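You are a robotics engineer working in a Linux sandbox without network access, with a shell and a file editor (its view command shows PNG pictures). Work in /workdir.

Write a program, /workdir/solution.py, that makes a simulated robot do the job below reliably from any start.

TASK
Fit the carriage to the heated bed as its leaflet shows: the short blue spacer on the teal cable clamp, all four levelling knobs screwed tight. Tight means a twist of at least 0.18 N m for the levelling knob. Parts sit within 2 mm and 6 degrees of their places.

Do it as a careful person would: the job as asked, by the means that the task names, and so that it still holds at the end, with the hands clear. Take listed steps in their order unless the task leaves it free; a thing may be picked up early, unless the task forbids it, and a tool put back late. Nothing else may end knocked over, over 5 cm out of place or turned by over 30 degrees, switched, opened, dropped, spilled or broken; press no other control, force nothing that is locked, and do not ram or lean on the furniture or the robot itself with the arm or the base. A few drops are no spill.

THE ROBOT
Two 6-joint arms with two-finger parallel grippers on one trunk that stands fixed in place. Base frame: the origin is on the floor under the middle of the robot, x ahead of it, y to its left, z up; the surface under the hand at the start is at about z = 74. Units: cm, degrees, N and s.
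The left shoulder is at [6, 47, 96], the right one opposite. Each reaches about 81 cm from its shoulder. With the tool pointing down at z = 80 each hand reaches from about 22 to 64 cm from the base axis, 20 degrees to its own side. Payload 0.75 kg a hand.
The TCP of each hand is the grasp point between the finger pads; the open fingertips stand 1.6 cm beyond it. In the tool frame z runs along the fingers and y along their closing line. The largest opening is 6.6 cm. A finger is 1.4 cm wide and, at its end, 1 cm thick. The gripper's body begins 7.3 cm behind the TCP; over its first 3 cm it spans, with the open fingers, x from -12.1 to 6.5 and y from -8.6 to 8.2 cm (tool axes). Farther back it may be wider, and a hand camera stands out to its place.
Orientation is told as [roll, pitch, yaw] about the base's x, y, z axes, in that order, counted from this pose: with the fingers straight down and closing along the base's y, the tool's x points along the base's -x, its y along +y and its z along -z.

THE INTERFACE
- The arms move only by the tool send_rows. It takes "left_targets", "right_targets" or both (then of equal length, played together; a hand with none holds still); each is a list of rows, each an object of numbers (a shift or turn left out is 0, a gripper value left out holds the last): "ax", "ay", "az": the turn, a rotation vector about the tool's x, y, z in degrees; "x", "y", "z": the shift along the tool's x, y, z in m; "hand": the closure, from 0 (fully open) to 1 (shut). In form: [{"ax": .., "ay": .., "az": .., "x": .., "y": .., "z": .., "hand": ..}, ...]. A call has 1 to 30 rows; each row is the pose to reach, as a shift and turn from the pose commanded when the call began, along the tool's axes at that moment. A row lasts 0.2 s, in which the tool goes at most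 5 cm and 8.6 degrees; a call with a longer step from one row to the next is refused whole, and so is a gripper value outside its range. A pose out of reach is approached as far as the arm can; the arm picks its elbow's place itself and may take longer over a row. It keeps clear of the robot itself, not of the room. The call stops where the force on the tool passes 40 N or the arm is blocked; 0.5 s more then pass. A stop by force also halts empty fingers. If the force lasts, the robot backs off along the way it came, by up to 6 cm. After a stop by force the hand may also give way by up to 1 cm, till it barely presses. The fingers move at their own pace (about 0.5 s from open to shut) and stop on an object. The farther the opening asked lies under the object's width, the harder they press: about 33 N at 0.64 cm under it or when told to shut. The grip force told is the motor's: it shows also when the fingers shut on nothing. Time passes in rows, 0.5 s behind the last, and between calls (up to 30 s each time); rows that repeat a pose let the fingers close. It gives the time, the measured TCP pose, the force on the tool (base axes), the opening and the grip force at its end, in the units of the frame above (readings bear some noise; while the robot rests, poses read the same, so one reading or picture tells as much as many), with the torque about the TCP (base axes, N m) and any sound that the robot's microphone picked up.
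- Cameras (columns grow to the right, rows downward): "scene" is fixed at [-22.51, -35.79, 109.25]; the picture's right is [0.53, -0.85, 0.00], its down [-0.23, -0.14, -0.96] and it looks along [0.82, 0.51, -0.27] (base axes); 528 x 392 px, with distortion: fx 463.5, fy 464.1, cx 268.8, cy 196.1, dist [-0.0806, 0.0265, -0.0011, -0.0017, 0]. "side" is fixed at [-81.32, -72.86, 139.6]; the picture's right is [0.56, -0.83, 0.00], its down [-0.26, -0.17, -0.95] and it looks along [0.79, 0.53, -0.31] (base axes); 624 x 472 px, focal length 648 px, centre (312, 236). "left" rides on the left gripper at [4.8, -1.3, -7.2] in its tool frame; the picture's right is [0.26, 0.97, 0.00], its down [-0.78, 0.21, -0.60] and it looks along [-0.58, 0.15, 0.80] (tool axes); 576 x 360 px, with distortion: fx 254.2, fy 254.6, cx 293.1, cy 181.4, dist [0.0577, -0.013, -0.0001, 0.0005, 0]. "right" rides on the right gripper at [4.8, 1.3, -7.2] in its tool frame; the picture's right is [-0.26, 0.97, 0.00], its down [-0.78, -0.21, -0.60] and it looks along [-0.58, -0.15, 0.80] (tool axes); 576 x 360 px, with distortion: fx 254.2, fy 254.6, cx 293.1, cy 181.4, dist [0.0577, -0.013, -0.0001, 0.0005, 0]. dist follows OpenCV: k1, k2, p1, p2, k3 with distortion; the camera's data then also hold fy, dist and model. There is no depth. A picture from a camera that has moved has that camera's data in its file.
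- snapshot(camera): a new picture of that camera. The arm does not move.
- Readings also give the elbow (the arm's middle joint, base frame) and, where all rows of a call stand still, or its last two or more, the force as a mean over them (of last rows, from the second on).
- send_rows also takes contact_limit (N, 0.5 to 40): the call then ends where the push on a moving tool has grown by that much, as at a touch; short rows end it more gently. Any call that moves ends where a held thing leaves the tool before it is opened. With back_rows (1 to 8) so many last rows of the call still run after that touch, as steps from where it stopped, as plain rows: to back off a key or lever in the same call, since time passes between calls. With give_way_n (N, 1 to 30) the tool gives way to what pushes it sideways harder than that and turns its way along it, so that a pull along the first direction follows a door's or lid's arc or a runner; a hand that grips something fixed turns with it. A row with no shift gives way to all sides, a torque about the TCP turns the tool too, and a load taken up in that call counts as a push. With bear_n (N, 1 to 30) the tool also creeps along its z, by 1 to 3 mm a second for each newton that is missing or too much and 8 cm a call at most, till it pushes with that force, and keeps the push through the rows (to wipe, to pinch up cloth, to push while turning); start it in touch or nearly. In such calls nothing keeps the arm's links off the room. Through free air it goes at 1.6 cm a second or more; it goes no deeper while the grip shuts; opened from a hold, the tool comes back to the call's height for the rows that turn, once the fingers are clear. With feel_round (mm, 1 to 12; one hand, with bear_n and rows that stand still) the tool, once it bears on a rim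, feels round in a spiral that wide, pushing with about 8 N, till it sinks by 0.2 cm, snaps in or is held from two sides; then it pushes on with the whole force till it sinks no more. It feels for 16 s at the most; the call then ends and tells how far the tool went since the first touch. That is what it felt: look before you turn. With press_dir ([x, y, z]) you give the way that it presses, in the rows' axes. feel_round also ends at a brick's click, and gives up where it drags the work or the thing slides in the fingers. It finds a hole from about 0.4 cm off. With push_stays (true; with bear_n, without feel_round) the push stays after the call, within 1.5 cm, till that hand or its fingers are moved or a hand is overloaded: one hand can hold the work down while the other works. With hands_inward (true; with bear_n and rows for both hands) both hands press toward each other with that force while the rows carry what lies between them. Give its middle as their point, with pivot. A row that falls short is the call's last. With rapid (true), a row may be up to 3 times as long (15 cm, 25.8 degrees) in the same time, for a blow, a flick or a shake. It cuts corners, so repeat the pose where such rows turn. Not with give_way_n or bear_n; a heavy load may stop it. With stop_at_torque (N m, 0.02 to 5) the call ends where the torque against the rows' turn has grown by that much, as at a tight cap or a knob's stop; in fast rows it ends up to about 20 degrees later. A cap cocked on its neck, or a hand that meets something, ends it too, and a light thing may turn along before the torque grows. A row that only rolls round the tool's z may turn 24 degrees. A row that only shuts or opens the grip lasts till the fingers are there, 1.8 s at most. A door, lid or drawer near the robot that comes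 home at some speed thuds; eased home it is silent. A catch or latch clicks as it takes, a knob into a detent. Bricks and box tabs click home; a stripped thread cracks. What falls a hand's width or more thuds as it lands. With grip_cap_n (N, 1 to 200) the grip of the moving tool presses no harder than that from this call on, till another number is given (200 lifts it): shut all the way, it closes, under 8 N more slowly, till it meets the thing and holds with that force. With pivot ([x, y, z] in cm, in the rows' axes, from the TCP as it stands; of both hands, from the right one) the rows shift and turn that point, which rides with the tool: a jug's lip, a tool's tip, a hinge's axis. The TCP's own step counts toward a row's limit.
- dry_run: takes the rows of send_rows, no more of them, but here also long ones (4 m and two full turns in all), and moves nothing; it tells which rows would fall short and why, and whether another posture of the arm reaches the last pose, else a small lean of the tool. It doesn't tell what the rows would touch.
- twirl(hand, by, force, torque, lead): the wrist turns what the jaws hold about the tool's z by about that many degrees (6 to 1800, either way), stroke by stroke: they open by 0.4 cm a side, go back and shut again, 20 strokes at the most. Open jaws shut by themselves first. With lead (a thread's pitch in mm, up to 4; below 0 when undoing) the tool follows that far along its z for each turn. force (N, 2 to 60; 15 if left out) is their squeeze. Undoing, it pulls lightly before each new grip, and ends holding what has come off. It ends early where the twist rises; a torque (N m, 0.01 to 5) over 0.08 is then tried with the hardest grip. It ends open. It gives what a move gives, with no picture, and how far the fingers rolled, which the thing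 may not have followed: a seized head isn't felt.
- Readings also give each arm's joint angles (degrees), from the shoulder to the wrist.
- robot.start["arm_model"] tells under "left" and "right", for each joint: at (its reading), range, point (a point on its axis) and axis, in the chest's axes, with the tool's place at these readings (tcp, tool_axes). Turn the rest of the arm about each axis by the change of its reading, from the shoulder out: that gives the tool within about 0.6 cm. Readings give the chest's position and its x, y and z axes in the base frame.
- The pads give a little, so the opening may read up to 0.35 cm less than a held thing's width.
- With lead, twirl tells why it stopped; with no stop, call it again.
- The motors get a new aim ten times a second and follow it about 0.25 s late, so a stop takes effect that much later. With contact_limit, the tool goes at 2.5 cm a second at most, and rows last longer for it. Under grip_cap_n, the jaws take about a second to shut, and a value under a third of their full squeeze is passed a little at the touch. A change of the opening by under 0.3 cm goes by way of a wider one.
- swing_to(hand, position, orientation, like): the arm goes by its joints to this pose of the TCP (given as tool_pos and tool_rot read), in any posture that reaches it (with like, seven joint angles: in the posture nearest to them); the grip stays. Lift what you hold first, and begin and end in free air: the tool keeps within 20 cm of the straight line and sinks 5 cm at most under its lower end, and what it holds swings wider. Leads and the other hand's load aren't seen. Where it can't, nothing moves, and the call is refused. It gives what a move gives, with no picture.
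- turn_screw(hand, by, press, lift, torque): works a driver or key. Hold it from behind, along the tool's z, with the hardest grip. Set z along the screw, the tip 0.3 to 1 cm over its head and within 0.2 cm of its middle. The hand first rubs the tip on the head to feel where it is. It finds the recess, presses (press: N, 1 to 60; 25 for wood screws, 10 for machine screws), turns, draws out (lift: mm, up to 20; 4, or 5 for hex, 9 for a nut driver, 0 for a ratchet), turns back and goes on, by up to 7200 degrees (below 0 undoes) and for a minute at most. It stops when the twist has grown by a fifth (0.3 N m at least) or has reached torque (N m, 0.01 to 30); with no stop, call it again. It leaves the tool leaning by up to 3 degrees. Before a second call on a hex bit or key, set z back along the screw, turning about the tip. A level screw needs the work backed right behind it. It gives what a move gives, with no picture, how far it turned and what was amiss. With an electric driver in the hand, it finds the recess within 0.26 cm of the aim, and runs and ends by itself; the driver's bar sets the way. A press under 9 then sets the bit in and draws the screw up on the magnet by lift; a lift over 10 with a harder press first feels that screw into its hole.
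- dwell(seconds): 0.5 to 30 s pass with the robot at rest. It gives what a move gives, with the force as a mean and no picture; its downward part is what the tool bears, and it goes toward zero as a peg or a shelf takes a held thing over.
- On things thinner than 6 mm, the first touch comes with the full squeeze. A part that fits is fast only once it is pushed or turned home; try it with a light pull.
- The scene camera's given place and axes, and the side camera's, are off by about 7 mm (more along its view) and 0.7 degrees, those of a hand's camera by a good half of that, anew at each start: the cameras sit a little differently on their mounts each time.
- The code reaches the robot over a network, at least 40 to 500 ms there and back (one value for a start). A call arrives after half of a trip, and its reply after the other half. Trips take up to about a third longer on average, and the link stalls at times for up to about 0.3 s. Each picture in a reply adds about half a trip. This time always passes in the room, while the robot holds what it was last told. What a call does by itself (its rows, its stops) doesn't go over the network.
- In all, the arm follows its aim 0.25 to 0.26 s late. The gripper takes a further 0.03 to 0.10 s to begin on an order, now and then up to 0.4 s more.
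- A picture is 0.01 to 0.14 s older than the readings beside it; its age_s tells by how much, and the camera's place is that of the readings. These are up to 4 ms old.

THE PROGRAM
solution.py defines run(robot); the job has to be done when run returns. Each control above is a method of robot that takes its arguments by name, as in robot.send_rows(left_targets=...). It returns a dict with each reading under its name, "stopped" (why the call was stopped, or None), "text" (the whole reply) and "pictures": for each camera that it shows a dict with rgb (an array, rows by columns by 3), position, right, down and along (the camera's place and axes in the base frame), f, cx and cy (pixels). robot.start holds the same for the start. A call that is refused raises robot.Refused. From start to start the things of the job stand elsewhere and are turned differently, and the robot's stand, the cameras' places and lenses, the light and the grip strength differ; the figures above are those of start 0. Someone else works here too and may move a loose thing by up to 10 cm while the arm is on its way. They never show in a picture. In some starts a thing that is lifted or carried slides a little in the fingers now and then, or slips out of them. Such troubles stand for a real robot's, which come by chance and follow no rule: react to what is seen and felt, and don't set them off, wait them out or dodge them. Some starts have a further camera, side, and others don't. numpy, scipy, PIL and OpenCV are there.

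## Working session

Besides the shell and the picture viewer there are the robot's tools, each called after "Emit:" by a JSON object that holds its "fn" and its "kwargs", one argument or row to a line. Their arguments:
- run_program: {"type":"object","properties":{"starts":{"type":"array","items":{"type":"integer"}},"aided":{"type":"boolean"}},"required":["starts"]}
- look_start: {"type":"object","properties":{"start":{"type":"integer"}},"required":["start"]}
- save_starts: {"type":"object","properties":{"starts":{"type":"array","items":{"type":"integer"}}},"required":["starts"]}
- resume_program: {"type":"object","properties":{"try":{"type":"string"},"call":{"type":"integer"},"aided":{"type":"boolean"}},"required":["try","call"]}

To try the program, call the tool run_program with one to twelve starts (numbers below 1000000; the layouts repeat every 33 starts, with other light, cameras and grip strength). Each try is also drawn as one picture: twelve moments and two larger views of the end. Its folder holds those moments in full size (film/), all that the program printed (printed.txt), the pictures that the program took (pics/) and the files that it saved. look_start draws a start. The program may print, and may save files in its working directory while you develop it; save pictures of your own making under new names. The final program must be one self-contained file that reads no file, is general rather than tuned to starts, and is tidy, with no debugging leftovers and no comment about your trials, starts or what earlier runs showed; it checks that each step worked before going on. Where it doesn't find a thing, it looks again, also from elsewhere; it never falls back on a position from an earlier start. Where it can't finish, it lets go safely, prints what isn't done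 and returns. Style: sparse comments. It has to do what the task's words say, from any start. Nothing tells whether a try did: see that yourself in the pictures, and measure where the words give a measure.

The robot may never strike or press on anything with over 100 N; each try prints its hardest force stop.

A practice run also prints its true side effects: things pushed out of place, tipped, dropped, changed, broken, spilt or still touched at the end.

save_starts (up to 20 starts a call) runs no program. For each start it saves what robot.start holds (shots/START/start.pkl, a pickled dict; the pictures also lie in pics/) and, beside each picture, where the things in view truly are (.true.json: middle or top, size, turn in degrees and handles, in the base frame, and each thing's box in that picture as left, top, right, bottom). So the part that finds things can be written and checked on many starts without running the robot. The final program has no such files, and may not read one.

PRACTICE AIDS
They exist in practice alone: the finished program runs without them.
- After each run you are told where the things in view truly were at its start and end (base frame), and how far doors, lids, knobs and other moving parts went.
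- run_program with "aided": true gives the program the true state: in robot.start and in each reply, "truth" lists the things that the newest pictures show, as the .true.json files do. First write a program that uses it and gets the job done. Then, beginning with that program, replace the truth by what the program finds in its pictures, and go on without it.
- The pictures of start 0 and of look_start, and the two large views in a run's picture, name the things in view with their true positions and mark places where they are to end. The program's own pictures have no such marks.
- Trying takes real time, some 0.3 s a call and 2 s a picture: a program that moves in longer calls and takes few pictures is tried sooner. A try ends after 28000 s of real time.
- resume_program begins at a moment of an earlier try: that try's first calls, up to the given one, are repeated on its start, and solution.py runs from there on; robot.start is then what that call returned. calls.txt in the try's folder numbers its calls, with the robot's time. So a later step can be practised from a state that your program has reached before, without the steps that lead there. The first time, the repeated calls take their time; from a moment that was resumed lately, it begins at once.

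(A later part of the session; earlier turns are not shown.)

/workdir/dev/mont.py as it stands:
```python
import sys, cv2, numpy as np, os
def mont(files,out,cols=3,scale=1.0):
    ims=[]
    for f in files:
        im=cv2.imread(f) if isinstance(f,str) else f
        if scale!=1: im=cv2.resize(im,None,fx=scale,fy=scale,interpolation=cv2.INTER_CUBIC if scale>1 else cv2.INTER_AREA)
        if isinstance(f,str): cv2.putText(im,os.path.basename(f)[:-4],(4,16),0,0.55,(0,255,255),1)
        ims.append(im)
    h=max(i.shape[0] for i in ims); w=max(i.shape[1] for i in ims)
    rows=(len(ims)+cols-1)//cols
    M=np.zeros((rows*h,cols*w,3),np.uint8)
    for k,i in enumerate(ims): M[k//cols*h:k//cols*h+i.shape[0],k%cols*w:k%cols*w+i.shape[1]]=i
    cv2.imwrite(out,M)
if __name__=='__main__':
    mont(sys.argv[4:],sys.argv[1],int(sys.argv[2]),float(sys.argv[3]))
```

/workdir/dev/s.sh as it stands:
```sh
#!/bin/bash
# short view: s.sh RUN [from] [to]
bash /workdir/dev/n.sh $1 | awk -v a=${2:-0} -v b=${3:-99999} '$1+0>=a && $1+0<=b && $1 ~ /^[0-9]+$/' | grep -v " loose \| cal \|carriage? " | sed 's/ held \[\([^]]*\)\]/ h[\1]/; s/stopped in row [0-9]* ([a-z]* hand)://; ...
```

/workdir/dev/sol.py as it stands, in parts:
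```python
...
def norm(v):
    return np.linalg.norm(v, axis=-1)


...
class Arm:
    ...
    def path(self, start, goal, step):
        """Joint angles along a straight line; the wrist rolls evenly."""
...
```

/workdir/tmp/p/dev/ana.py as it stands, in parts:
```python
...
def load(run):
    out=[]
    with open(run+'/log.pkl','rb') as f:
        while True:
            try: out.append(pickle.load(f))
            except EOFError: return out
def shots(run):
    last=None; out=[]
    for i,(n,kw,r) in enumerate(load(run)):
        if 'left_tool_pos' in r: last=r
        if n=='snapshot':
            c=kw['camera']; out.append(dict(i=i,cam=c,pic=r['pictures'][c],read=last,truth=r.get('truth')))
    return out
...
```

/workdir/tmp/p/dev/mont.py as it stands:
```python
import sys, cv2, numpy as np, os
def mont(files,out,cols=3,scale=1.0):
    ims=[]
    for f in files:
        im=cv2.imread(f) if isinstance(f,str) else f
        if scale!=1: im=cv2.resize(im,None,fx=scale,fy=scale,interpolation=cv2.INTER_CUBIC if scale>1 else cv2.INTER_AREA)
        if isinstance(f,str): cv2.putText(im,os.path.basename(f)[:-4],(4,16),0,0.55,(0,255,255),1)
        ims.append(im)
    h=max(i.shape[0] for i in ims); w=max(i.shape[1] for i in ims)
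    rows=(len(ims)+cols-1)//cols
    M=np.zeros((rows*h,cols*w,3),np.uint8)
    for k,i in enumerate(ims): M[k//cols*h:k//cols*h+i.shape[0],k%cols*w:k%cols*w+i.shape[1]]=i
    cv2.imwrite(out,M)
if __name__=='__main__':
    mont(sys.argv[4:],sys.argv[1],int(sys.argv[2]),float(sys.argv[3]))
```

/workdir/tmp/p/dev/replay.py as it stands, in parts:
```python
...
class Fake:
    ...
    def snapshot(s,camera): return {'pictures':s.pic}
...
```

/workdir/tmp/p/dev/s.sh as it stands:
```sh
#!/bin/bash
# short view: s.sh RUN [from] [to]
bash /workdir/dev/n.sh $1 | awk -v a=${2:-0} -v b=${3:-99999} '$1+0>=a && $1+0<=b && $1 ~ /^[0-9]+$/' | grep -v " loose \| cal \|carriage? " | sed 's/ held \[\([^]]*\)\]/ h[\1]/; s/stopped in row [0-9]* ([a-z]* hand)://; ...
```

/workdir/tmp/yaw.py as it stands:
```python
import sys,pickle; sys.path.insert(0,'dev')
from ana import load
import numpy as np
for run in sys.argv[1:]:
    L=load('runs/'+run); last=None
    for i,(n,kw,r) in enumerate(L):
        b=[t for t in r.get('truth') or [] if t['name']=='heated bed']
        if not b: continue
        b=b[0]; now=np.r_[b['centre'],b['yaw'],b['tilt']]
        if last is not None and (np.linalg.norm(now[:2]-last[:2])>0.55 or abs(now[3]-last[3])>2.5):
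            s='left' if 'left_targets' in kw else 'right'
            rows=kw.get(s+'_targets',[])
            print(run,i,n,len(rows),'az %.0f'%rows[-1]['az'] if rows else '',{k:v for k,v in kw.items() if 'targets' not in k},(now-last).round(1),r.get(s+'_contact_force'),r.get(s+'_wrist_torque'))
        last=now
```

```bash
cd /workdir && python3 dev/sum.py 021 022; python3 tmp/yaw.py 022_start6 022_start9 022_start12 022_start4 022_start31
```

```text
021_start0 
     75 the tall spacer is no longer there
     114 the tall spacer is no longer there
     K(2179 s2 f11 0.44 z0.12 78.2) K(2176 s1 f8 0.45 z0.17 78.2) K(2186 s2 f6 0.45 z0.14 78.2) K(2183 s1 f6 0.45 z0.04 78.2) t1223 seeks1
021_start1 K(2185 s1 f6 0.46 z0.1 78.2) K(2184 s2 f10 0.48 z0.23 78.2) K(2177 s1 f10 0.48 z0.16 78.2) K(2180 s1 f9 0.45 z-0.01 78.2) t1286 seeks1
021_start3 
     50 the tall spacer is no longer there
     92 the tall spacer can't be brought to the bed
     K(2194 s2 f7 0.51 z0.17 78.2) K(2185 s1 f7 0.48 z0.14 78.2) K(2178 s1 f5 0.47 z0.06 78.2) 
     442 a screw is out of reach
     K(2185 s1 f5 0.43 z-0.03 78.2) t1129 seeks2
021_start7 
     76 the tall spacer is no longer there
     K(2174 s1 f8 0.43 z0.09 78.2) K(2180 s2 f7 0.46 z0.15 78.2) 
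     321 the levelling knob is no longer there
     K(2173 s1 f7 0.43 z0.02 78.2) K(2184 s1 f4 0.47 z0.08 78.2) t1067 seeks3
021_start10 K(2190 s1 f7 0.50 z0.13 78.2) K(2193 s1 f9 0.44 z0.09 78.2) K(2170 s1 f8 0.46 z0.12 78.2) K(2192 s1 f4 0.43 z0.2 78.2) t1178 seeks2
021_start25 K(2195 s1 f3 0.43 z-0.02 78.2) K(2230 s1 f10 0.52 z0.15 78.2) 
     340 the levelling knob is on a screw already
     K(1666 s1 f4 0.48 z0.06 78.2) K(2172 s1 f8 0.44 z0.04 78.2) t1018 seeks2
022_start4 K(2177 s1 f6 0.43 z0.06 78.2) K(2113 s1 f5 0.51 z0.21 78.2) K(2191 s1 f6 0.47 z0.08 78.2) 
     455 STOP ['stops so far: 1, the hardest at 40 N', 'stopped in row 7 (right hand): the force on the  
     455 the right arm was stopped: stopped in row 7 (right hand): the force on the tool passed its limit at 40 N (the 
     525 the knob left the fingers
     K(2175 s0 f0 0.00 z0.01 78.2) K(1672 s1 f7 0.45 z0. 78.2) t1214 seeks1
022_start5 K(2121 s1 f3 0.59 z0.16 78.2) K(2191 s1 f6 0.51 z0.01 78.2) K(2018 s4 f38 0.43 z0.26 78.2) 
     508 the knob left the fingers
     K(1846 s0 f0 0.00 z-0.05 78.3) K(1993 s1 f8 0.45 z0.11 78.2) t1158 seeks2
022_start6 
     52 the tall spacer is no longer there
     K(2171 s2 f9 0.45 z0.17 78.2) K(2190 s1 f4 0.44 z0.12 78.2) K(2180 s2 f7 0.47 z0.05 78.2) 
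     476 the knob left the fingers
     K(877 s0 f0 0.00 z0. 78.5) K(1730 s1 f1 0.75 z0.12 78.5) t1222 seeks1
022_start8 K(2186 s1 f6 0.46 z0.04 78.2) K(2066 s2 f13 0.50 z0.1 78.2) K(2188 s1 f5 0.45 z0.05 78.2) 
     396 the levelling knob is no longer there
     K(2180 s2 f7 0.44 z0.08 78.2) t1199 seeks0
022_start9 K(2188 s1 f5 0.47 z-0.01 78.2) K(2117 s1 f4 0.50 z0.04 78.2) K(2179 s1 f7 0.43 z0.13 78.2) 
     429 the knob left the fingers
     K(875 s0 f0 0.00 z0.1 78.5) K(2789 s2 f12 0.51 z0.09 78.3) t1072 seeks0
022_start11 K(2184 s1 f6 0.46 z-0.04 78.2) K(2189 s1 f6 0.47 z0.09 78.2) K(2187 s1 f6 0.46 z0.09 78.2) K(2191 s2 f5 0.43 z0.06 78.2) t1141 seeks0
022_start12 K(2194 s1 f4 0.46 z-0.01 78.2) K(2174 s1 f8 0.45 z-0.01 78.2) K(1527 s3 f21 0.52 z0.3 78.3) 
     404 the levelling knob is no longer there
     414 the levelling knob is no longer there
     481 the knob left the fingers
     K(1203 s0 f0 0.00 z0.17 78.4) 
     505 the knob left the fingers
     K(2479 s0 f0 0.00 z0.05 78.3) K(1860 s1 f7 0.45 z0.12 78.2) t1132 seeks1
022_start14 K(2178 s1 f8 0.45 z-0. 78.2) K(2182 s1 f6 0.45 z0.13 78.2) K(2178 s1 f6 0.49 z-0.02 78.2) K(2192 s1 f5 0.45 z0.03 78.2) t1010 seeks2
022_start20 K(2181 s1 f6 0.46 z-0.06 78.2) 
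     313 the knob left the fingers
     K(2186 s1 f4 0.39 z0. 78.2) K(1665 s1 f3 0.47 z0.03 78.2) K(2183 s1 f6 0.45 z0.12 78.2) K(2192 s1 f5 0.45 z0.2 78.2) t1270 seeks0
022_start21 K(2185 s1 f5 0.44 z-0.1 78.2) 
     295 the knob left the fingers
     K(1874 s0 f0 0.00 z0.09 78.3) K(1966 s1 f6 0.45 z0.02 78.2) K(2172 s1 f9 0.47 z0.15 78.2) K(2178 s1 f7 0.53 z0.08 78.2) t1255 seeks1
022_start27 K(2174 s1 f6 0.45 z0.08 78.2) K(2188 s2 f5 0.49 z0.14 78.2) K(2173 s1 f8 0.45 z0.06 78.2) 
     496 the knob left the fingers
     K(2134 s1 f10 0.41 z-0.01 78.2) K(1722 s1 f5 0.52 z0.04 78.2) t1134 seeks1
022_start31 K(2184 s1 f5 0.45 z0.02 78.2) K(2186 s1 f4 0.43 z0.21 78.2) 
     384 the knob left the fingers
     K(1915 s0 f0 0.00 z0. 78.3) K(1902 s1 f7 0.47 z0.07 78.2) 
     476 STOP ['stops so far: 1, the hardest at 40 N', 'stopped in row 6 (right hand): the force on the  
     476 the right arm was stopped: stopped in row 6 (right hand): the force on the tool passed its limit at 40 N (the 
     534 the knob left the fingers
     K(1523 s0 f0 0.00 z0. 78.4) K(2276 s1 f8 0.43 z0.02 78.2) t1357 seeks1
022_start6 413 send_rows 13 az -1 {} [-1.9 -3.3  0.   0.   0. ] [-4.7, 15.7, 2.5] [-0.18, -0.06, -0.25]
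022_start6 414 send_rows 8 az -0 {} [-0.7 -0.9  0.   0.   0. ] [-4.3, 17.9, 4.1] [-0.23, 0.1, -0.28]
022_start6 476 send_rows 16 az -326 {} [ -1.4  -3.    0.  -13.    0. ] [-0.2, -0.2, -2.0] [0.13, -0.22, 0.02]
022_start6 506 send_rows 19 az -13 {} [ 3.6  5.7  0.  11.   0. ] [6.1, -14.8, -1.9] [0.07, 0.23, -0.31]
022_start6 507 send_rows 8 az 0 {} [1.  1.3 0.  1.  0. ] [0.8, -8.7, -3.2] [-0.45, 0.09, 0.07]
022_start9 429 send_rows 16 az -326 {} [ -3.   -1.4   0.  -13.    0. ] [1.9, 2.0, -4.2] [0.14, -0.12, -0.05]
022_start9 493 send_rows 13 az -15 {} [ 2.5  0.9  0.  12.   0. ] [-12.1, 10.1, 3.2] [0.12, -0.14, -0.35]
022_start12 481 send_rows 16 az -326 {} [-1.5 -0.6  0.  -6.   0. ] [15.6, 13.4, -1.6] [-0.16, 0.21, -0.03]
022_start12 505 send_rows 16 az -326 {} [ 0.5 -5.6  0.  23.   0. ] [11.7, 12.2, -2.4] [-0.14, 0.21, -0.04]
022_start12 541 send_rows 17 az 13 {} [  1.3   5.2   0.  -14.    0. ] [-11.8, -17.3, 4.3] [0.06, -0.09, 0.09]
022_start4 332 send_rows 8 az -0 {} [-1.9  1.8  0.   0.   0. ] [15.5, -11.7, -2.6] [0.26, 0.41, -0.11]
022_start4 401 send_rows 18 az -1 {} [-4.6 -4.8  0.   0.   0. ] [-4.6, 15.0, 2.3] [-0.14, 0.25, -0.18]
022_start4 402 send_rows 7 az 0 {} [-0.8 -0.6  0.   1.   0. ] [14.8, -8.3, -2.3] [0.25, 0.28, -0.11]
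022_start4 525 send_rows 16 az -326 {} [-0.3 -3.8  0.  -9.   0. ] [1.7, 2.0, -1.6] [0.07, 0.02, -0.04]
022_start4 560 send_rows 20 az -9 {} [6.  5.4 0.  7.  0. ] [-7.9, -1.7, -2.3] [-0.59, -0.55, -0.3]
022_start4 561 send_rows 3 az -1 {} [0.8 0.7 0.  1.  0. ] [-5.8, -1.9, 7.9] [0.52, 0.14, -0.08]
022_start4 562 send_rows 8 az 0 {} [ 0.6  0.9  0.  -1.   0. ] [0.6, -8.2, -1.5] [-0.32, -0.42, -0.22]
022_start31 328 send_rows 8 az -0 {} [-1.9  1.8  0.   1.   0. ] [14.2, -12.1, -1.9] [0.22, 0.55, 0.09]
022_start31 384 send_rows 16 az -326 {} [-4.4 -3.   0.  -3.   0. ] [-0.3, -0.8, -3.9] [0.13, -0.11, -0.01]
022_start31 425 send_rows 9 az -1 {} [-1.7 -1.8  0.   1.   0. ] [-5.2, 15.4, 1.7] [-0.16, 0.07, -0.19]
022_start31 426 send_rows 6 az 0 {} [-0.4 -0.6  0.   1.   0. ] [-6.5, 17.0, 2.3] [-0.1, -0.24, -0.11]
022_start31 534 send_rows 16 az -326 {} [ -2.6  -1.5   0.  -16.    0. ] [4.5, 5.5, -2.7] [0.03, 0.07, -0.01]
022_start31 578 send_rows 20 az -13 {} [ 7.9  2.9  0.  12.   0. ] [-17.5, 7.5, 4.6] [-0.51, -0.7, -0.12]
022_start31 579 send_rows 6 az -2 {} [2.  0.8 0.  2.  0. ] [-17.9, 8.8, 3.7] [-0.46, -0.71, -0.16]
022_start31 580 send_rows 9 az 0 {} [1.  0.8 0.  0.  0. ] [-10.6, -0.9, 5.4] [0.23, -0.64, -0.25]
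022_start31 581 send_rows 8 az 0 {} [1. 1. 0. 1. 0.] [3.3, -8.5, -1.0] [0.15, 0.19, -0.29]
```

```bash
cd /workdir && W=260 bash dev/s.sh 022_start6 455 505; python3 tmp/rows.py 022_start6 460 478
```

```text
 456 1079 wider 189 32 232 -> 188 34 232 [-.02 -.06 .01 .02 -.02 .03]
 456 1079 picked <[0 0 1.47] z[-0 0 -1] y165> <[-.03 -.19 1.4] z[-0 0 -1] y180> 78 .93 F[-.2,-1.7,-4.9] T[.25,-.11,.05] gap3.80 
 456 1079 destination 5.58 <[6 -7.2 3.6] z[0 0 1] y110> 1
 460 1089 wider 68 8 84 -> 78 0 86 [-0 .26 .1 .09 -.1 -.35]
 462 1095 offset [.01 .04 .51] .04 h[-.03 -.18 1.4] .30 63 .75 bed 79 .87 F [1.9 2.7 2.8] T [44.9,-5.7,79.4] y78 t3 T [39.4,1.4]-90
 464 1099 offset [.04 -.04 -.25] .06 h[-.02 -.17 1.36] -.43 69 .81 bed 83 .82 F [3.8 3 12.5] T [44.9,-5.8,78.7] T [39.4,1.4]-90
 466 1102 offset [-.05 -.07 -.34] .09 h[-.04 -.19 1.36] .42 79 .93 bed 133 .95 F [-5.5 -5.1 12] T [44.9,-5.8,78.6] T [39.4,1.4]-90
 470 1115 stroke 551.72 .01 [.1 -.11 1.5] F[6.6,6.3,10.2] T[-.11,.43,.01] gap3.76 T [44.9,-5.8,78.5] T [39.3,1.4]-90
 474 1126 stroke 877.43 -.01 [.12 .06 1.65] F[-3.3,-3.7,2.9] T[-.11,.58,-.01] gap3.72 T [44.9,-5.8,78.5] T [39.3,1.5]-90
 476 1132 TROUBLE the knob left the fingers
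 480 1137 wider 30 15 227 -> 92 33 245 [-.97 -.66 -0 -.12 .12 -12.98]
 480 1137 confirm True knob [0 0 0] .00 0 .00 T [41.7,-9.8,78.5] T [37.9,-1.5]-103
 483 1153 confirm True knob [.08 -.01 .11] .70 101 .97 T [41.7,-9.8,78.5] T [37.9,-1.5]-103
 485 1156 CHECKPOINT knob
 492 1172 STOPPED F[-2.2,-1.4,-1.6] T[-.06,.02,-.04] gap3.71 [' the torque grew by the amount asked']
 492 1172 stroke 1730.51 -.04 [.28 -.12 1.53] F[-2.2,-1.4,-1.6] T[-.06,.02,-.04] gap3.71 [' the torque grew by the amount asked'] T [41.8,-9.8,78.5] T [37.9,-1.5]-103
 493 1172 reset [-0 -.01 .02 -.01 -0 -.2] F[.1,-.8,6.1] T[.16,-.12,.01] gap3.71 
 495 1175 firm .75 -69.40 -72.57 F[-9.1,-9.6,10.1] T[1.13,-.28,.75] gap3.71 T [41.8,-9.7,78.5] T [37.9,-1.5]-103
 499 1180 wider 92 17 112 -> 95 12 111 [.07 -.04 .08 -.03 .21 1.27]
 499 1180 confirm True knob [.07 -.06 .12] .42 103 .99 T [42.0,-9.6,78.5] T [38.1,-1.4]-102
 499 1180 slide [4.48 6.92 -.01] left <[-0 -.2 4.23] z[0 -.17 -.98] y90>
461 1094.8 r 13 [ 47.   56.1  48.7  -1.6  76.8 -63.2] lead [ 0.2  0.3 -1.6  0.2  0.7  0.2] [45.04, -5.95, 80.15] [1.9, 2.7, 2.8] 3.8 []
463 1099.0 r 10 [ 46.9  56.7  49.   -1.7  76.  -63.2] lead [ 0.1  0.4 -1.3  0.2  0.1  0.1] [45.07, -6.04, 79.35] [3.8, 3.0, 12.5] 3.79 []
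465 1102.5 r 10 [ 46.9  57.   48.7  -1.7  76.5 162. ] lead [ 0.1  0.1 -0.8  0.1 -0.5 -0.9] [45.09, -6.13, 79.3] [-5.5, -5.1, 12.0] 3.79 []
467 1105.0 r 5 [ 46.9  57.1  48.   -1.6  76.8 162.2] lead [-0.1 -2.  -0.5  0.1 -0.   0.1] [45.23, -5.97, 79.58] [8.6, 10.1, -1.1] 4.89 []
468 1109.7 r 16 [  47.    57.    48.8   -1.8   76.3 -163.7] lead [ 0.1 -1.9 -1.3 -0.1  0.4  0.2] [45.02, -6.06, 79.27] [-1.0, -1.7, -0.5] 3.78 []
469 1111.0 r 2 [  47.    57.    48.8   -1.9   76.3 -163.7] lead [ 0.1  0.4 -1.7  0.1  0.7  0. ] [45.02, -6.06, 79.26] [-10.1, -11.6, 4.8] 3.78 []
470 1114.7 r 14 [ 46.9  57.3  48.3  -1.8  76.8 162.8] lead [-0.  -0.  -1.1  0.1  0.2 -0.2] [45.05, -6.14, 79.14] [6.6, 6.3, 10.2] 3.76 []
471 1116.5 r 5 [ 47.   57.2  49.2  -1.9  76.1 163. ] lead [ 0.  -2.2 -1.5 -0.2  0.4  0.3] [44.94, -6.25, 78.8] [11.6, 11.9, -3.6] 4.88 []
472 1120.8 r 16 [  46.9   57.1   48.3   -1.8   76.5 -163.2] lead [-0.  -2.  -0.9 -0.   0.1 -0. ] [45.11, -6.01, 79.38] [6.2, 6.2, 0.5] 3.75 []
473 1122.0 r 2 [  46.9   57.1   48.3   -1.8   76.6 -163.2] lead [ 0.1  0.4 -1.6  0.1  0.7  0. ] [45.12, -6.01, 79.38] [-2.5, -1.9, 4.0] 3.75 []
474 1125.6 r 14 [ 47.   57.6  47.6  -1.9  77.3 162.5] lead [ 0.2 -0.2 -0.7 -0.  -0.2 -0.5] [45.07, -5.97, 79.29] [-3.3, -3.7, 2.9] 3.72 []
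475 1127.4 r 5 [ 47.   57.5  48.5  -1.9  76.5 162.4] lead [ 0.1 -2.5 -0.9 -0.1 -0.   0. ] [44.94, -6.11, 78.84] [13.1, 13.9, -2.5] 4.97 []
476 1131.8 r 16 [  47.2   57.2   48.6   -1.8   76.2 -163.5] lead [ 0.3 -2.2 -0.8 -0.   0.2  0.2] [44.91, -5.84, 79.15] [-0.2, -0.2, -2.0] 0.0 []
477 1133.0 r 2 [  47.2   57.2   48.5   -1.8   76.4 -163.5] lead [ 0.1 -0.7 -1.7  0.   0.6  0.1] [44.87, -5.88, 79.18] [-8.3, -8.8, -0.6] 0.0 []
478 1135.3 r 2 [  47.2   57.2   48.4   -1.8   76.5 -163.5] lead [ 0.1 -0.6 -1.8  0.   0.5  0. ] [44.88, -5.9, 79.24] [-8.0, -9.0, -0.2] 1.59 []
```

```bash
cd /workdir && W=260 bash dev/s.sh 022_start4 440 470; python3 tmp/rows.py 022_start4 448 458;  W=260 bash dev/s.sh 022_start31 465 485; python3 tmp/rows.py 022_start31 470 479
```

```text
 442 915 wider 147 40 236 -> 151 36 235 [.01 .02 -0 -.07 -.11 -.01]
 442 915 picked <[-.14 0 1.04] z[0 -0 -1] y150> <[-.2 0 .96] z[0 0 -1] y180> 75 1.00 F[-1.4,-2.9,-5.1] T[.22,-.1,-.01] gap3.71 
 442 915 destination 5.81 <[6 -7.2 3.6] z[0 0 1] y110> 1
 446 927 wider 63 10 82 -> 65 8 80 [.03 -.04 .13 .15 -.02 -.38]
 448 932 offset [.07 .12 .64] .14 h[-.1 .03 .83] 1.98 52 .69 bed 79 .88 F [3.5 3.3 2.9] T [45.4,-4.8,79.4] y-82 t2 T [39.7,2.1]-89
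 450 936 offset [-.01 .14 .35] .14 h[-.14 .03 .88] 1.00 52 .69 bed 77 .84 F [-2.3 -2.4 3.7] T [45.3,-4.8,79.2] y-82 t1 T [39.7,2.1]-89
 452 940 wider 78 9 95 -> 79 8 95 [.03 -.02 .06 -.01 .06 -.1]
 452 940 offset [-.09 -.15 .36] .17 h[-.1 .03 .83] 1.67 52 .70 bed 78 .82 F [-3.4 -3 2.5] T [45.2,-5.1,79.1] y-81 t1 T [39.7,2.1]-89
 454 944 offset [.05 -0 .54] .05 h[-.09 .03 .82] 2.18 53 .71 bed 78 .84 F [2.1 2.2 3.4] T [45.4,-4.9,79.3] y-82 t1 T [39.7,2.1]-89
 455 947 STOPPED F[-1.5,-1.1,-.2] T[-.04,.18,.01] gap3.67 ['stops so far: 1,the hardest at 40 N',' the force on the tool passed its limit at 40 N (the readings are']
 455 947 TROUBLE the right arm was stopped:  the force on the tool passed its limit at 40 N (the readings are from after the stop)
 457 950 reset [-.01 -.32 -.16 .03 .04 -.02] F[-1.2,-1.8,2.2] T[.06,-.03,.0] gap3.67 ['stops so far: 1,the hardest at 40 N']
 464 964 confirm True knob [0 0 0] .00 0 .00 T [33.2,-5.3,78.2] T [39.6,1.9]-90
 466 970 confirm True knob [0 0 0] .00 0 .00 T [33.2,-5.3,78.2] T [39.6,1.9]-90
 468 974 confirm True knob [0 0 0] .00 0 .00 T [33.2,-5.3,78.2] T [39.6,1.9]-90
449 935.8 r 13 [ 47.1  56.2  48.8   0.1  73.8 -60. ] lead [ 0.3 -0.8  0.5  0.2 -0.3  0.3] [45.22, -4.74, 80.05] [-2.3, -2.4, 3.7] 3.71 []
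451 940.1 r 13 [ 47.1  55.8  49.5  -0.1  73.8 -60.4] lead [ 0.3 -0.6 -0.1  0.1 -0.3 -0. ] [45.14, -4.97, 80.03] [-3.4, -3.0, 2.5] 3.71 []
453 944.2 r 13 [ 47.1  56.1  48.7  -0.1  74.1 -59.8] lead [ 0.3 -0.7  0.3 -0.  -0.4  0.4] [45.28, -4.82, 80.2] [2.1, 2.2, 3.4] 3.71 []
455 947.1 r 10 [ 47.   56.6  48.9  -0.1  73.4 -60.1] lead [ 0.3 -0.3  0.5 -0.  -1.   0.1] [45.31, -4.84, 79.59] [-1.5, -1.1, -0.2] 3.67 ['stops so far: 1, the hardest at 40 N', 'stopped in row 7 (right hand): the force on the tool passed its limit at 40 N (the readings are from after the stop); the commanded pose is ']
456 948.7 r 5 [ 47.1  53.9  47.6  -0.2  76.5 -59.7] lead [ 0.2 -1.7 -0.3 -0.   0.1  0.5] [45.43, -4.65, 82.96] [-0.7, -0.4, -5.0] 3.67 ['stops so far: 1, the hardest at 40 N']
457 swing [-0.  -0.3 -0.2  0.   0.  -0. ] [45.34, -4.75, 82.55] ['stops so far: 1, the hardest at 40 N']
458 954.5 r 20 [58.6 52.8 50.8  0.  76.2 72.4] lead [-0.2 -1.4  0.1 -0.  -0.4 -0.6] [35.54, 1.43, 82.35] [0.1, 0.0, 0.5] 3.67 ['stops so far: 1, the hardest at 40 N']
 467 1066 picked <[-.03 0 1.3] z[0 0 -1] y150> <[0 -.01 1.22] z[0 0 -1] y180> 72 .99 F[.3,.4,-4.8] T[.18,-.08,.01] gap3.66 
 467 1066 destination 5.11 <[6 -7.2 3.6] z[0 0 1] y110> 1
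 473 1082 offset [-.12 -.18 .45] .22 h[-.01 -0 1.23] -.08 54 .74 bed 71 .85 F [-3.6 -3.9 2] T [43.9,-5.2,79.4] y-115 t1 T [38.5,2.2]-90
 475 1086 offset [.03 .09 .58] .09 h[-.03 -.01 1.26] -.90 56 .77 bed 109 .84 F [1.8 1.1 4] T [44.1,-5.0,79.5] y-115 t1 T [38.5,2.2]-90
 476 1089 STOPPED F[3.9,4.5,.8] T[-.18,.52,.01] gap3.66 ['stops so far: 1,the hardest at 40 N',' the force on the tool passed its limit at 40 N (the readings are']
 476 1089 TROUBLE the right arm was stopped:  the force on the tool passed its limit at 40 N (the readings are from after the stop)
 478 1092 reset [-.01 -.34 -.02 -.02 0 0] F[-.8,-.9,2.0] T[-.01,.01,.02] gap3.66 ['stops so far: 1,the hardest at 40 N']
 485 1108 confirm True knob [0 0 0] .00 0 .00 T [31.8,-5.0,78.2] T [38.4,2.0]-91
470 1076.5 r 13 [ 49.   54.   51.1  -2.8  74.9 -59.2] lead [-0.  -0.6  0.2  0.4 -0.4  0.1] [43.97, -4.81, 81.07] [-1.8, -2.2, 2.2] 3.66 []
472 1081.5 r 13 [ 49.1  54.3  51.9  -3.2  73.8 -59.3] lead [ 0.1 -0.3 -0.3  0.2 -0.2  0.1] [43.93, -4.87, 80.37] [-3.6, -3.9, 2.0] 3.66 []
474 1086.2 r 13 [ 49.1  54.6  50.9  -3.3  74.1 -59.3] lead [ 0.1 -0.5  0.3  0.  -0.5  0.2] [44.07, -4.63, 80.55] [1.8, 1.1, 4.0] 3.66 []
476 1089.3 r 10 [ 49.   55.3  51.2  -3.1  73.3 -59.4] lead [ 0.  -0.3  0.5  0.3 -1.1 -0.1] [44.07, -4.69, 79.69] [3.9, 4.5, 0.8] 3.66 ['stops so far: 1, the hardest at 40 N', 'stopped in row 6 (right hand): the force on the tool passed its limit at 40 N (the readings are from after the stop); the commanded pose is ']
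477 1091.1 r 5 [ 49.3  52.7  49.8  -3.4  76.6 -59.3] lead [ 0.2 -1.5 -0.6 -0.3  0.1  0.2] [44.1, -4.47, 83.01] [0.3, 0.8, -5.3] 3.66 ['stops so far: 1, the hardest at 40 N']
478 swing [-0.  -0.3 -0.  -0.   0.   0. ] [44.06, -4.55, 82.66] ['stops so far: 1, the hardest at 40 N']
479 1097.1 r 20 [60.7 51.8 53.1 -3.3 75.1 72.3] lead [-0.1 -1.  -0.6 -0.2  0.3 -0.4] [34.51, 1.52, 82.21] [-4.1, -9.1, -0.2] 3.66 ['stops so far: 1, the hardest at 40 N']
```

```bash
cd /workdir && cat runs/022_start6/calls.txt | sed -n 470,480p; ls runs/022_start6 | head -30; cp solution.py tmp/sol_022.py; cat > solution.py <<'EOF'
import numpy as np
from PIL import Image
def run(robot):
    def show(r,tag):
        b=[t for t in r.get('truth') or [] if t['name']=='heated bed']
        print(tag,r['right_joint angles'],r['right_tool_pos'],r['right_contact_force'],r['right_wrist_torque'],r['right_finger_gap'],b and (b[0]['centre'],b[0]['yaw']))
    show(robot.start,'start')
    for k in range(14):
        r=robot.snapshot(camera='right'); Image.fromarray(np.uint8(r['pictures']['right']['rgb'])).save('r%02d.png'%k)
        r=robot.send_rows(right_targets=[{'az':-23.3}]); show(r,k)
EOF
grep -n "def regrip" -A12 runs/021_start1/solution.py; grep -n "def tighten" -A40 runs/021_start1/solution.py
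```

```text
470 1114.7 s send_rows
471 1116.5 s send_rows
472 1120.8 s send_rows
473 1122.0 s send_rows
474 1125.6 s send_rows
475 1127.4 s send_rows
476 1131.8 s send_rows
477 1133.0 s send_rows
478 1135.3 s send_rows
479 1137.1 s send_rows
480 1137.4 s snapshot
calls.txt
cp_0047.pkl
cp_0057.pkl
cp_0081.pkl
cp_0106.pkl
cp_0133.pkl
cp_0158.pkl
cp_0189.pkl
cp_0257.pkl
cp_0336.pkl
cp_0407.pkl
cp_0485.pkl
film
film.png
fits.pkl
log.pkl
notes.txt
pics
printed.txt
solution.py
1778:    def tighten(self, arm, seat, turned):
1779-        """Screws the held knob down, stroke by stroke, till it resists."""
1780-        while turned < 2 * FREE_RUN + 1200:
1781-            if arm.q[5] < 25 - ROLL_LIMIT:
1782-                arm.ease(seat + (1.25 + max(0, KNOB_CAUGHT - DECK - turned * PITCH / 360)) * UP)
1783-                arm.roll(arm.aimed[5] - ROLL_LIMIT, gap=KNOB.width + 0.9)
1784-            if not arm.holds(KNOB):
1785-                raise Trouble("the knob left the fingers")
1786-            start, late = arm.q[5], turned + arm.q[5] + ROLL_LIMIT > FREE_RUN
1787-            ended = not arm.roll(arm.aimed[5] + ROLL_LIMIT, 12 if late else 23.5, 0.45 * late, stop_at_torque=0.13)
1788-            turned += start - arm.q[5]
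1789-            note("stroke", float(turned), arm.twist, arm.tool[:3, 3] - seat, felt(arm), truth("knob", arm.tool[:3, 3]), truth("heated bed", arm.tool[:3, 3]))  #D
1790-            if ended and self.firm(arm):
1791-                return
1792-        raise Trouble("a knob didn't get tight")
1793-
1794-    def firm(self, arm):
1795-        """Turns on in small steps, pressing the bed down; True once the twist is ample."""
1796-        arm.ease()
1797-        arm.roll(0, press=0.5)
1798-        for _ in range(10):
1799-            if arm.aimed[5] < -ROLL_LIMIT - 3 or not arm.roll(5) or not arm.holds(KNOB):
1800-                break
1801-            note("firm", arm.twist, arm.q[5], arm.aimed[5], felt(arm), truth("knob", arm.tool[:3, 3]), truth("heated bed", arm.tool[:3, 3]))  #D
1802-            if arm.twist > AMPLE_TWIST:
1803-                return True
1804-        arm.ease()
1805-        return False
1806-
1807-    # ---- shifting the bed
1808-
1809-    def served(self, shifts, screws):
1810-        """For each shift of the bed, which screws one upright hand can reach, along with the stage."""
1811-        def reaches(arm, point, limit):
1812-            return arm.chain.stretch(upright(carry(self.rig.bed, point + 4.5 * UP), 0) + moves) < limit
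1813-
1814-        moves = np.zeros((len(shifts), 4, 4))
1815-        moves[:, :3, 3] = shifts
1816-        borne = [carry(inverse(self.home), carry(self.rig.bed, SCREWS[k]) + shifts)[:, 0] > -13 for k in screws]
1817-        return np.transpose([on & np.any([reaches(arm, SCREWS[k], WORK_REACH - 0.4) & reaches(arm, STAGE, PICK_REACH - 0.7)
1818-                                          for arm in self.rig.arms], 0) for k, on in zip(screws, borne)])
```

Emit:
{"fn": "resume_program", "kwargs": {
  "try": "022_start6",
  "call": 475,
  "aided": true
}}

```text
start 6: the program ran to its end; ended at 1143 s after 28 calls; force stops 0; side effects: none; picture: runs/023_start6/film.png
truly, at the start (base frame, cm): tall spacer middle [41.1, 23.7, 75.7], turned 60.0 degrees; tall spacer middle [36.6, 27.4, 75.7], turned 8.0 degrees; tall spacer middle [29.2, 7.6, 75.7], turned -162.0 degrees; short spacer middle [39.2, 35.7, 75.4], turned 83.0 degrees; bed carriage middle [50.8, -22.7, 76.6], turned 6.0 degrees; levelling knob middle [56.4, 5.2, 75.5], turned 70.0 degrees; levelling knob middle [58.6, 18.2, 75.5], turned -150.0 degrees; levelling knob middle [43.0, 30.7, 75.5], turned -23.0 degrees; levelling knob middle [60.8, 26.6, 75.2], turned -5.0 degrees; heated bed middle [41.9, 5.5, 76.5], turned -90.0 degrees; heated bed kit board middle [44.0, 5.5, 74.9], turned -90.0 degrees; heated bed leaflet middle [75.8, -3.3, 87.3], turned -87.0 degrees
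truly, at the end (base frame, cm): tall spacer middle [32.7, 1.5, 76.2], turned -140.0 degrees; tall spacer middle [44.6, -0.2, 76.2], turned -126.0 degrees; tall spacer middle [34.8, 15.8, 76.2], turned -53.0 degrees; short spacer middle [46.6, 14.0, 76.5], turned -134.0 degrees; bed carriage middle [39.7, 7.8, 78.2], turned -98.0 degrees; levelling knob middle [43.3, -3.7, 75.8], turned -134.0 degrees; levelling knob middle [35.9, 4.1, 76.0], turned -145.0 degrees; levelling knob middle [46.6, 14.1, 78.2], turned 92.0 degrees; levelling knob middle [34.7, 15.8, 78.2], turned -106.0 degrees; heated bed kit board middle [44.0, 5.5, 74.9], turned -90.0 degrees; heated bed middle [40.0, 7.7, 76.5], turned -98.0 degrees; heated bed leaflet middle [75.8, -3.3, 87.3], turned -87.0 degrees
start [47.0, 57.6, 0.0, 48.0, -2.0, 76.8, 162.5] [45.05, -6.06, 78.99] [14.0, 14.8, -3.5] [-0.23, 0.11, -0.03] 4.82 ([40.0, 7.7, 76.5], -98.0)
0 [47.0, 57.2, 0.0, 48.8, -1.8, 76.1, 139.5] [45.0, -6.05, 78.99] [12.5, 14.8, -2.4] [-0.16, 0.19, -0.02] 4.82 ([40.0, 7.7, 76.5], -98.0)
1 [47.0, 57.0, 0.0, 49.1, -1.8, 75.9, 116.6] [44.97, -6.11, 79.01] [0.1, 0.2, -3.2] [0.14, -0.19, -0.01] 4.82 ([40.0, 7.7, 76.5], -98.0)
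2 [47.0, 57.0, 0.0, 49.1, -1.7, 76.0, 93.1] [44.93, -6.03, 79.09] [4.2, 3.9, -3.3] [0.02, -0.02, 0.04] 4.82 ([40.0, 7.7, 76.5], -98.0)
3 [47.0, 57.0, 0.0, 49.1, -1.7, 75.9, 69.9] [44.97, -6.0, 79.12] [6.2, 6.7, -3.0] [0.02, -0.04, 0.04] 4.82 ([40.0, 7.7, 76.5], -98.0)
4 [47.0, 56.9, 0.0, 49.0, -1.7, 76.0, 46.5] [44.96, -6.03, 79.19] [2.0, 2.4, -2.2] [-0.02, 0.01, 0.02] 4.82 ([40.0, 7.7, 76.5], -98.0)
5 [47.0, 56.9, 0.0, 48.6, -1.7, 76.2, 23.2] [45.07, -5.92, 79.41] [3.9, 3.0, -2.2] [-0.15, 0.02, -0.01] 4.82 ([40.0, 7.7, 76.5], -98.0)
6 [47.0, 56.9, 0.0, 48.4, -1.7, 76.5, -0.2] [45.08, -5.9, 79.54] [-5.4, -6.4, -2.8] [0.18, -0.19, 0.06] 4.82 ([40.0, 7.7, 76.5], -98.0)
7 [47.0, 56.8, 0.0, 48.3, -1.7, 76.5, -23.9] [45.1, -5.87, 79.6] [2.1, 3.9, -1.2] [-0.15, 0.05, 0.0] 4.82 ([40.0, 7.7, 76.5], -98.0)
8 [47.0, 56.8, 0.0, 48.2, -1.7, 76.7, -47.0] [45.12, -5.89, 79.7] [2.9, 3.3, -2.2] [-0.07, 0.01, 0.03] 4.82 ([40.0, 7.7, 76.5], -98.0)
9 [47.0, 56.8, 0.0, 48.6, -1.7, 76.2, -70.0] [45.09, -5.92, 79.54] [-1.2, -1.2, -2.9] [0.16, -0.19, 0.02] 4.82 ([40.0, 7.7, 76.5], -98.0)
10 [47.0, 56.7, 0.0, 48.6, -1.8, 76.2, -93.1] [45.12, -5.93, 79.59] [9.9, 9.8, -2.0] [-0.15, 0.22, -0.01] 4.82 ([40.0, 7.7, 76.5], -98.0)
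11 [47.0, 56.7, 0.0, 48.8, -1.8, 76.2, -116.9] [45.07, -5.97, 79.55] [2.0, 3.3, -1.4] [-0.16, 0.07, -0.05] 4.82 ([40.0, 7.7, 76.5], -98.0)
12 [47.0, 56.7, 0.0, 48.8, -1.8, 76.2, -140.2] [45.09, -5.94, 79.58] [5.0, 3.3, -2.2] [-0.16, 0.03, -0.02] 4.82 ([40.0, 7.7, 76.5], -98.0)
13 [47.0, 56.7, 0.0, 48.5, -1.8, 76.3, -163.2] [45.12, -5.88, 79.69] [-6.2, -6.7, -1.6] [0.13, -0.22, -0.01] 4.82 ([40.0, 7.7, 76.5], -98.0)
```

```bash
cd /workdir && cp tmp/sol_022.py solution.py && cat > tmp/shots.py <<'EOF'
import sys,pickle; sys.path.insert(0,'dev')
from ana import load
import numpy as np
from PIL import Image, ImageDraw
L=load('runs/'+sys.argv[1]); cam=sys.argv[2]; ns=[int(x) for x in sys.argv[3].split(',')]
ims=[]
for n in ns:
    r=L[n][2]; p=r.get('pictures') or {}
    print(n,L[n][0],list(p))
    if cam in p:
        im=Image.fromarray(np.uint8(p[cam]['rgb'])); ImageDraw.Draw(im).text((5,5),str(n),fill=(255,255,0)); ims.append(im)
if ims:
    w,h=ims[0].size; c=min(3,len(ims)); S=Image.new('RGB',(w*c,h*((len(ims)+c-1)//c)))
    for i,im in enumerate(ims): S.paste(im,(w*(i%c),h*(i//c)))
    S.save('tmp/shots.png')
EOF
python3 tmp/shots.py 022_start6 right 466,467,468,470,471,472,474,475,476
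```

```text
466 snapshot ['right']
467 send_rows []
468 send_rows []
470 send_rows []
471 send_rows []
472 send_rows []
474 send_rows []
475 send_rows []
476 send_rows []
```

```bash
cd /workdir && cat > tmp/regr.py <<'EOF'
import sys,re,glob; sys.path.insert(0,'dev')
from ana import load
import numpy as np
rows=[]
for d in sorted(glob.glob('runs/022_*')):
    L=load(d)
    for l in open(d+'/notes.txt'):
        w=l.split()
        if len(w)>3 and w[2]=='stroke':
            n=int(w[0]); off=np.array(re.search(r'\[([^\]]*)\]',l).group(1).split(),float)
            s='left' if 'left_targets' in L[n][1] else 'right'
            for k in range(n+1,min(n+16,len(L))):
                t=L[k][1].get(s+'_targets')
                if L[k][0]=='snapshot': break
                if t and len(t)==14 and k!=n: break
                if t and len(t)==16 and t[-1].get('hand')==1 and t[-1]['az']<-200:
                    p0=np.array(L[n][2][s+'_tool_pos']); a=np.array(L[k-1][2][s+'_tool_pos'])-p0+off; b=np.array(L[k][2][s+'_tool_pos'])-p0+off
                    B=[[t for t in L[j][2].get('truth') or [] if t['name']=='heated bed'] for j in (k-1,k)]
                    mv=np.linalg.norm(np.array(B[0][0]['centre'])-B[1][0]['centre']) if B[0] and B[1] else -1
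                    rows.append((a[2],d[9:],k,s[0],w[3],a.round(2),b.round(2),round(mv,1),L[k][2][s+'_finger_gap'])); break
rows.sort(key=lambda r:r[0])
for r in rows[:60]: print(*r[1:])
print(len(rows),[ (r[1:]) for r in rows[60:] if r[7]>0.4])
EOF
python3 tmp/regr.py
```

```text
start27 496 r 2134.04 [-0.16  0.17  0.64] [-0.05 -0.02  0.9 ] 3.1 0.02
start27 478 r 1857.37 [-0.14 -0.14  0.67] [-0.09 -0.07  1.01] 0.4 3.78
start27 474 r 1531.39 [-0.13 -0.39  0.69] [ 0.06 -0.09  1.14] 0.1 3.68
start9 475 r 2750.40 [ 0.04 -0.05  0.7 ] [-0.02  0.06  1.04] 0.3 3.7
start27 470 r 1205.88 [-0.05 -0.15  0.83] [-0.08 -0.2   1.  ] 0.1 3.69
start12 505 r 2479.99 [ 0.05 -0.01  0.85] [-0.04  0.07  0.94] 5.6 0.0
start4 517 r 1524.69 [-0.12 -0.17  0.86] [-0.1  -0.17  1.04] 0.1 3.71
start31 534 r 1523.75 [-0.09 -0.06  0.87] [-0.1  -0.01  1.14] 3.0 0.0
start21 291 l 1548.82 [-0.07  0.16  0.93] [-0.04  0.09  1.17] 0.0 3.71
start12 364 l 847.61 [-0.    0.22  0.95] [0.01 0.03 1.29] 0.1 3.68
start4 525 r 2175.60 [-0.09 -0.08  0.96] [-0.15 -0.02  1.  ] 3.8 0.0
start21 495 r 1916.76 [-0.1  -0.03  0.97] [-0.02 -0.06  1.17] 0.0 3.66
start12 346 l 571.08 [-0.15 -0.02  0.99] [-0.14  0.13  1.24] 0.2 3.68
start31 368 r 611.58 [-0.07 -0.32  0.99] [-0.09 -0.2   1.34] 0.1 3.74
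start5 500 r 1194.82 [-0.08  0.02  1.  ] [ 0.01 -0.    1.28] 0.0 3.71
start12 368 l 1173.75 [0.04 0.18 1.01] [-0.02  0.11  1.12] 0.0 3.73
start5 508 r 1846.43 [ 0.01 -0.    1.01] [-0.02 -0.03  0.9 ] 2.2 0.01
start20 535 r 2181.75 [-0.1  -0.06  1.01] [-0.01  0.01  1.16] 0.1 3.73
start8 281 l 1865.67 [-0.03  0.11  1.02] [-0.04  0.09  1.05] 0.0 3.72
start21 295 l 1874.49 [-0.07  0.12  1.02] [-0.14  0.01  1.03] 3.7 0.01
start4 521 r 1850.60 [-0.03 -0.2   1.03] [-0.04 -0.14  1.03] 0.0 3.68
start14 458 r 1912.25 [ 0.08 -0.04  1.04] [ 0.08 -0.08  1.1 ] 0.0 3.65
start9 457 r 2473.62 [ 0.06 -0.02  1.04] [-0.   -0.05  1.11] 0.0 3.75
start12 481 r 1203.51 [ 0.04 -0.08  1.06] [ 0.02 -0.1   1.01] 1.6 0.01
start9 274 l 1867.14 [-0.09  0.05  1.06] [-0.04  0.06  1.09] 0.0 3.79
start27 395 r 1918.39 [-0.05  0.08  1.08] [-0.05 -0.04  1.17] 0.0 3.79
start8 277 l 1539.55 [0.04 0.12 1.08] [-0.03  0.15  1.19] 0.0 3.76
start5 492 r 543.44 [-0.02 -0.19  1.09] [-0.01 -0.14  1.33] 0.1 3.78
start5 504 r 1520.44 [-0.04  0.01  1.1 ] [-0.01 -0.01  1.12] 0.0 3.68
start4 381 l 1913.98 [-0.01 -0.05  1.1 ] [-0.05 -0.06  1.23] 0.0 3.74
start21 491 r 1590.95 [-0.08 -0.13  1.1 ] [ 0.1  -0.02  1.41] 0.0 3.76
start20 527 r 1530.20 [-0.08 -0.03  1.1 ] [-0.07 -0.05  1.3 ] 0.0 3.72
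start4 241 l 1262.19 [0.07 0.16 1.1 ] [0.08 0.13 1.18] 0.0 3.76
start27 462 r 553.88 [-0.04 -0.14  1.11] [0.11 0.01 1.64] 0.0 3.77
start31 530 r 1198.04 [ 0.02 -0.09  1.12] [-0.03 -0.08  1.13] 0.0 3.81
start4 249 l 1914.57 [ 0.07 -0.01  1.12] [0.06 0.01 1.12] 0.0 3.7
start6 234 l 1873.66 [-0.01  0.08  1.13] [-0.05  0.1   1.25] 0.0 3.8
start20 221 l 1912.51 [-0.02  0.06  1.14] [-0.07  0.06  1.15] 0.0 3.7
start4 245 l 1588.03 [0.04 0.04 1.14] [0.01 0.07 1.22] 0.0 3.76
start27 391 r 1591.97 [-0.14 -0.02  1.14] [-0.07 -0.02  1.27] 0.0 3.77
start9 355 r 1914.44 [-0.07 -0.03  1.15] [-0.03  0.02  1.24] 0.1 3.78
start6 472 r 551.72 [-0.01 -0.22  1.16] [0.16 0.02 1.74] 0.1 3.75
start20 531 r 1855.90 [-0.06 -0.01  1.16] [-0.05 -0.01  1.18] 0.0 3.68
start9 343 r 936.67 [-0.03 -0.13  1.16] [-0.02 -0.08  1.3 ] 0.0 3.68
start12 477 r 877.64 [ 0.06 -0.09  1.17] [-0.01 -0.11  1.19] 0.0 3.77
start11 491 l 1864.56 [-0.1  -0.04  1.17] [-0.09 -0.06  1.2 ] 0.0 3.73
start20 299 l 1547.26 [0.01 0.05 1.17] [ 0.05 -0.01  1.38] 0.0 3.76
start11 487 l 1538.14 [-0.09  0.04  1.18] [-0.13  0.09  1.22] 0.0 3.69
start12 521 r 1828.47 [ 0.12 -0.07  1.18] [ 0.07 -0.09  1.09] 0.0 3.69
start20 303 l 1873.19 [ 0.04 -0.05  1.18] [-0.04  0.1   1.13] 0.0 3.71
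start8 273 l 1213.92 [-0.03  0.06  1.19] [-0.    0.08  1.31] 0.0 3.68
start4 377 l 1587.70 [-0.11  0.01  1.19] [-0.11 -0.02  1.09] 0.0 3.75
start31 376 r 1263.10 [-0.04 -0.06  1.2 ] [-0.   -0.02  1.4 ] 0.0 3.72
start21 407 r 1918.06 [ 0.08 -0.    1.2 ] [0.06 0.09 1.22] 0.1 3.7
start6 476 r 877.43 [-0.01 -0.08  1.2 ] [-0.04  0.19  1.51] 3.3 0.0
start11 222 l 1921.68 [0.07 0.   1.21] [0.03 0.02 1.18] 0.0 3.71
start20 519 r 878.41 [-0.08 -0.03  1.22] [-0.1  -0.07  1.34] 0.1 3.78
start21 287 l 1222.80 [-0.05  0.07  1.22] [-0.08  0.12  1.07] 0.0 3.71
start9 347 r 1262.46 [-0.04 -0.08  1.22] [-0.05 -0.03  1.32] 0.0 3.71
start4 513 r 1198.94 [-0.05 -0.07  1.22] [0.14 0.09 1.76] 0.0 3.79
248 [('start9', 429, 'r', '875.90', array([-0.01, -0.05,  1.24]), array([-0.13, -0.06,  1.11]), np.float64(3.3), 0.0), ('start31', 384, 'r', '1915.28', array([-0.01, -0.04,  1.26]), array([ 0.02, -0.18,  1.12]), np.float64(5.3), 0.0)]
```

```bash
cd /workdir && python3 tmp/shots.py 022_start6 right 462,464,466,480,483,487,499; python3 tmp/rows.py 022_start6 486 498; W=260 bash dev/s.sh 022_start6 485 500
```

```text
462 snapshot ['right']
464 snapshot ['right']
466 snapshot ['right']
480 snapshot ['right']
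483 snapshot ['right']
487 snapshot ['right']
499 snapshot ['right']
486 1159.0 r 7 [46.5 28.8 86.9 -1.7 66.5  0.1] lead [ 0.3 -0.4 -0.8 -0.   0.2  0. ] [38.02, -14.1, 86.42] [3.6, 3.9, 2.0] 6.6 []
488 1161.6 r 6 [46.3 42.9 70.1 -1.7 69.2 -0.2] lead [ 0.1 -0.2 -1.6  0.   0.9 -0.2] [42.09, -10.05, 82.21] [-8.7, -9.6, 0.2] 5.6 []
489 1166.0 r 18 [46.4 46.1 70.4 -1.7 65.7  0.3] lead [ 0.2 -0.2 -0.4  0.2 -0.4  0.3] [42.14, -9.86, 79.17] [0.8, 0.4, 3.2] 5.6 []
490 1167.9 r 2 [46.4 46.1 70.4 -1.7 65.7  0.1] lead [ 0.2 -0.2 -0.4  0.1 -0.3  0.2] [42.13, -9.85, 79.14] [1.9, 2.7, 7.0] 3.75 []
491 1169.2 r 2 [46.4 46.1 70.4 -1.7 65.7  0.1] lead [ 0.1  0.4 -1.6  0.1  0.7  0. ] [42.13, -9.84, 79.14] [-5.6, -7.5, 5.3] 3.75 []
492 1171.5 r 14 [46.2 46.4 70.  -2.1 66.5 67.7] lead [ -0.1   0.1  -1.1  -0.3  -0.3 -95.2] [42.27, -10.13, 79.12] [-2.2, -1.4, -1.6] 3.71 ['stopped in row 8 (right hand): the torque grew by the amount asked; the commanded pose is now the measured one']
493 swing [-0.  -0.   0.  -0.  -0.  -0.2] [42.28, -10.13, 79.12] []
494 1173.7 r 2 [46.2 46.9 69.  -2.  67.5 67.4] lead [ 0.   0.3 -0.8  0.2 -0.2 -0.1] [42.32, -10.1, 79.12] [-13.5, -14.4, 6.7] 3.71 []
495 1174.8 r 1 [46.2 46.9 69.  -2.  67.5 69.4] lead [ 0.1  0.2 -0.7  0.3 -0.3 -3.2] [42.3, -10.04, 79.13] [-9.1, -9.6, 10.1] 3.71 []
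496 1176.0 r 2 [46.2 47.2 67.9 -2.  68.5 69.7] lead [ 0.  -1.  -0.6  0.1 -0.3  0.4] [42.46, -9.92, 79.39] [-9.2, -9.2, -4.0] 3.72 []
497 1178.2 r 2 [46.2 47.2 67.9 -2.  68.5 69.7] lead [ 0.  -1.1 -0.5  0.1 -0.3  0.3] [42.47, -9.92, 79.39] [-3.2, -2.1, -0.4] 5.3 []
498 1180.1 r 5 [46.2 45.2 65.1 -2.  73.7 69.7] lead [ 0.1 -2.8 -0.4  0.   0.2  0.1] [42.63, -9.71, 82.64] [-0.4, -1.3, -6.2] 5.3 []
 485 1156 CHECKPOINT knob
 492 1172 STOPPED F[-2.2,-1.4,-1.6] T[-.06,.02,-.04] gap3.71 [' the torque grew by the amount asked']
 492 1172 stroke 1730.51 -.04 [.28 -.12 1.53] F[-2.2,-1.4,-1.6] T[-.06,.02,-.04] gap3.71 [' the torque grew by the amount asked'] T [41.8,-9.8,78.5] T [37.9,-1.5]-103
 493 1172 reset [-0 -.01 .02 -.01 -0 -.2] F[.1,-.8,6.1] T[.16,-.12,.01] gap3.71 
 495 1175 firm .75 -69.40 -72.57 F[-9.1,-9.6,10.1] T[1.13,-.28,.75] gap3.71 T [41.8,-9.7,78.5] T [37.9,-1.5]-103
 499 1180 wider 92 17 112 -> 95 12 111 [.07 -.04 .08 -.03 .21 1.27]
 499 1180 confirm True knob [.07 -.06 .12] .42 103 .99 T [42.0,-9.6,78.5] T [38.1,-1.4]-102
 499 1180 slide [4.48 6.92 -.01] left <[-0 -.2 4.23] z[0 -.17 -.98] y90>
```

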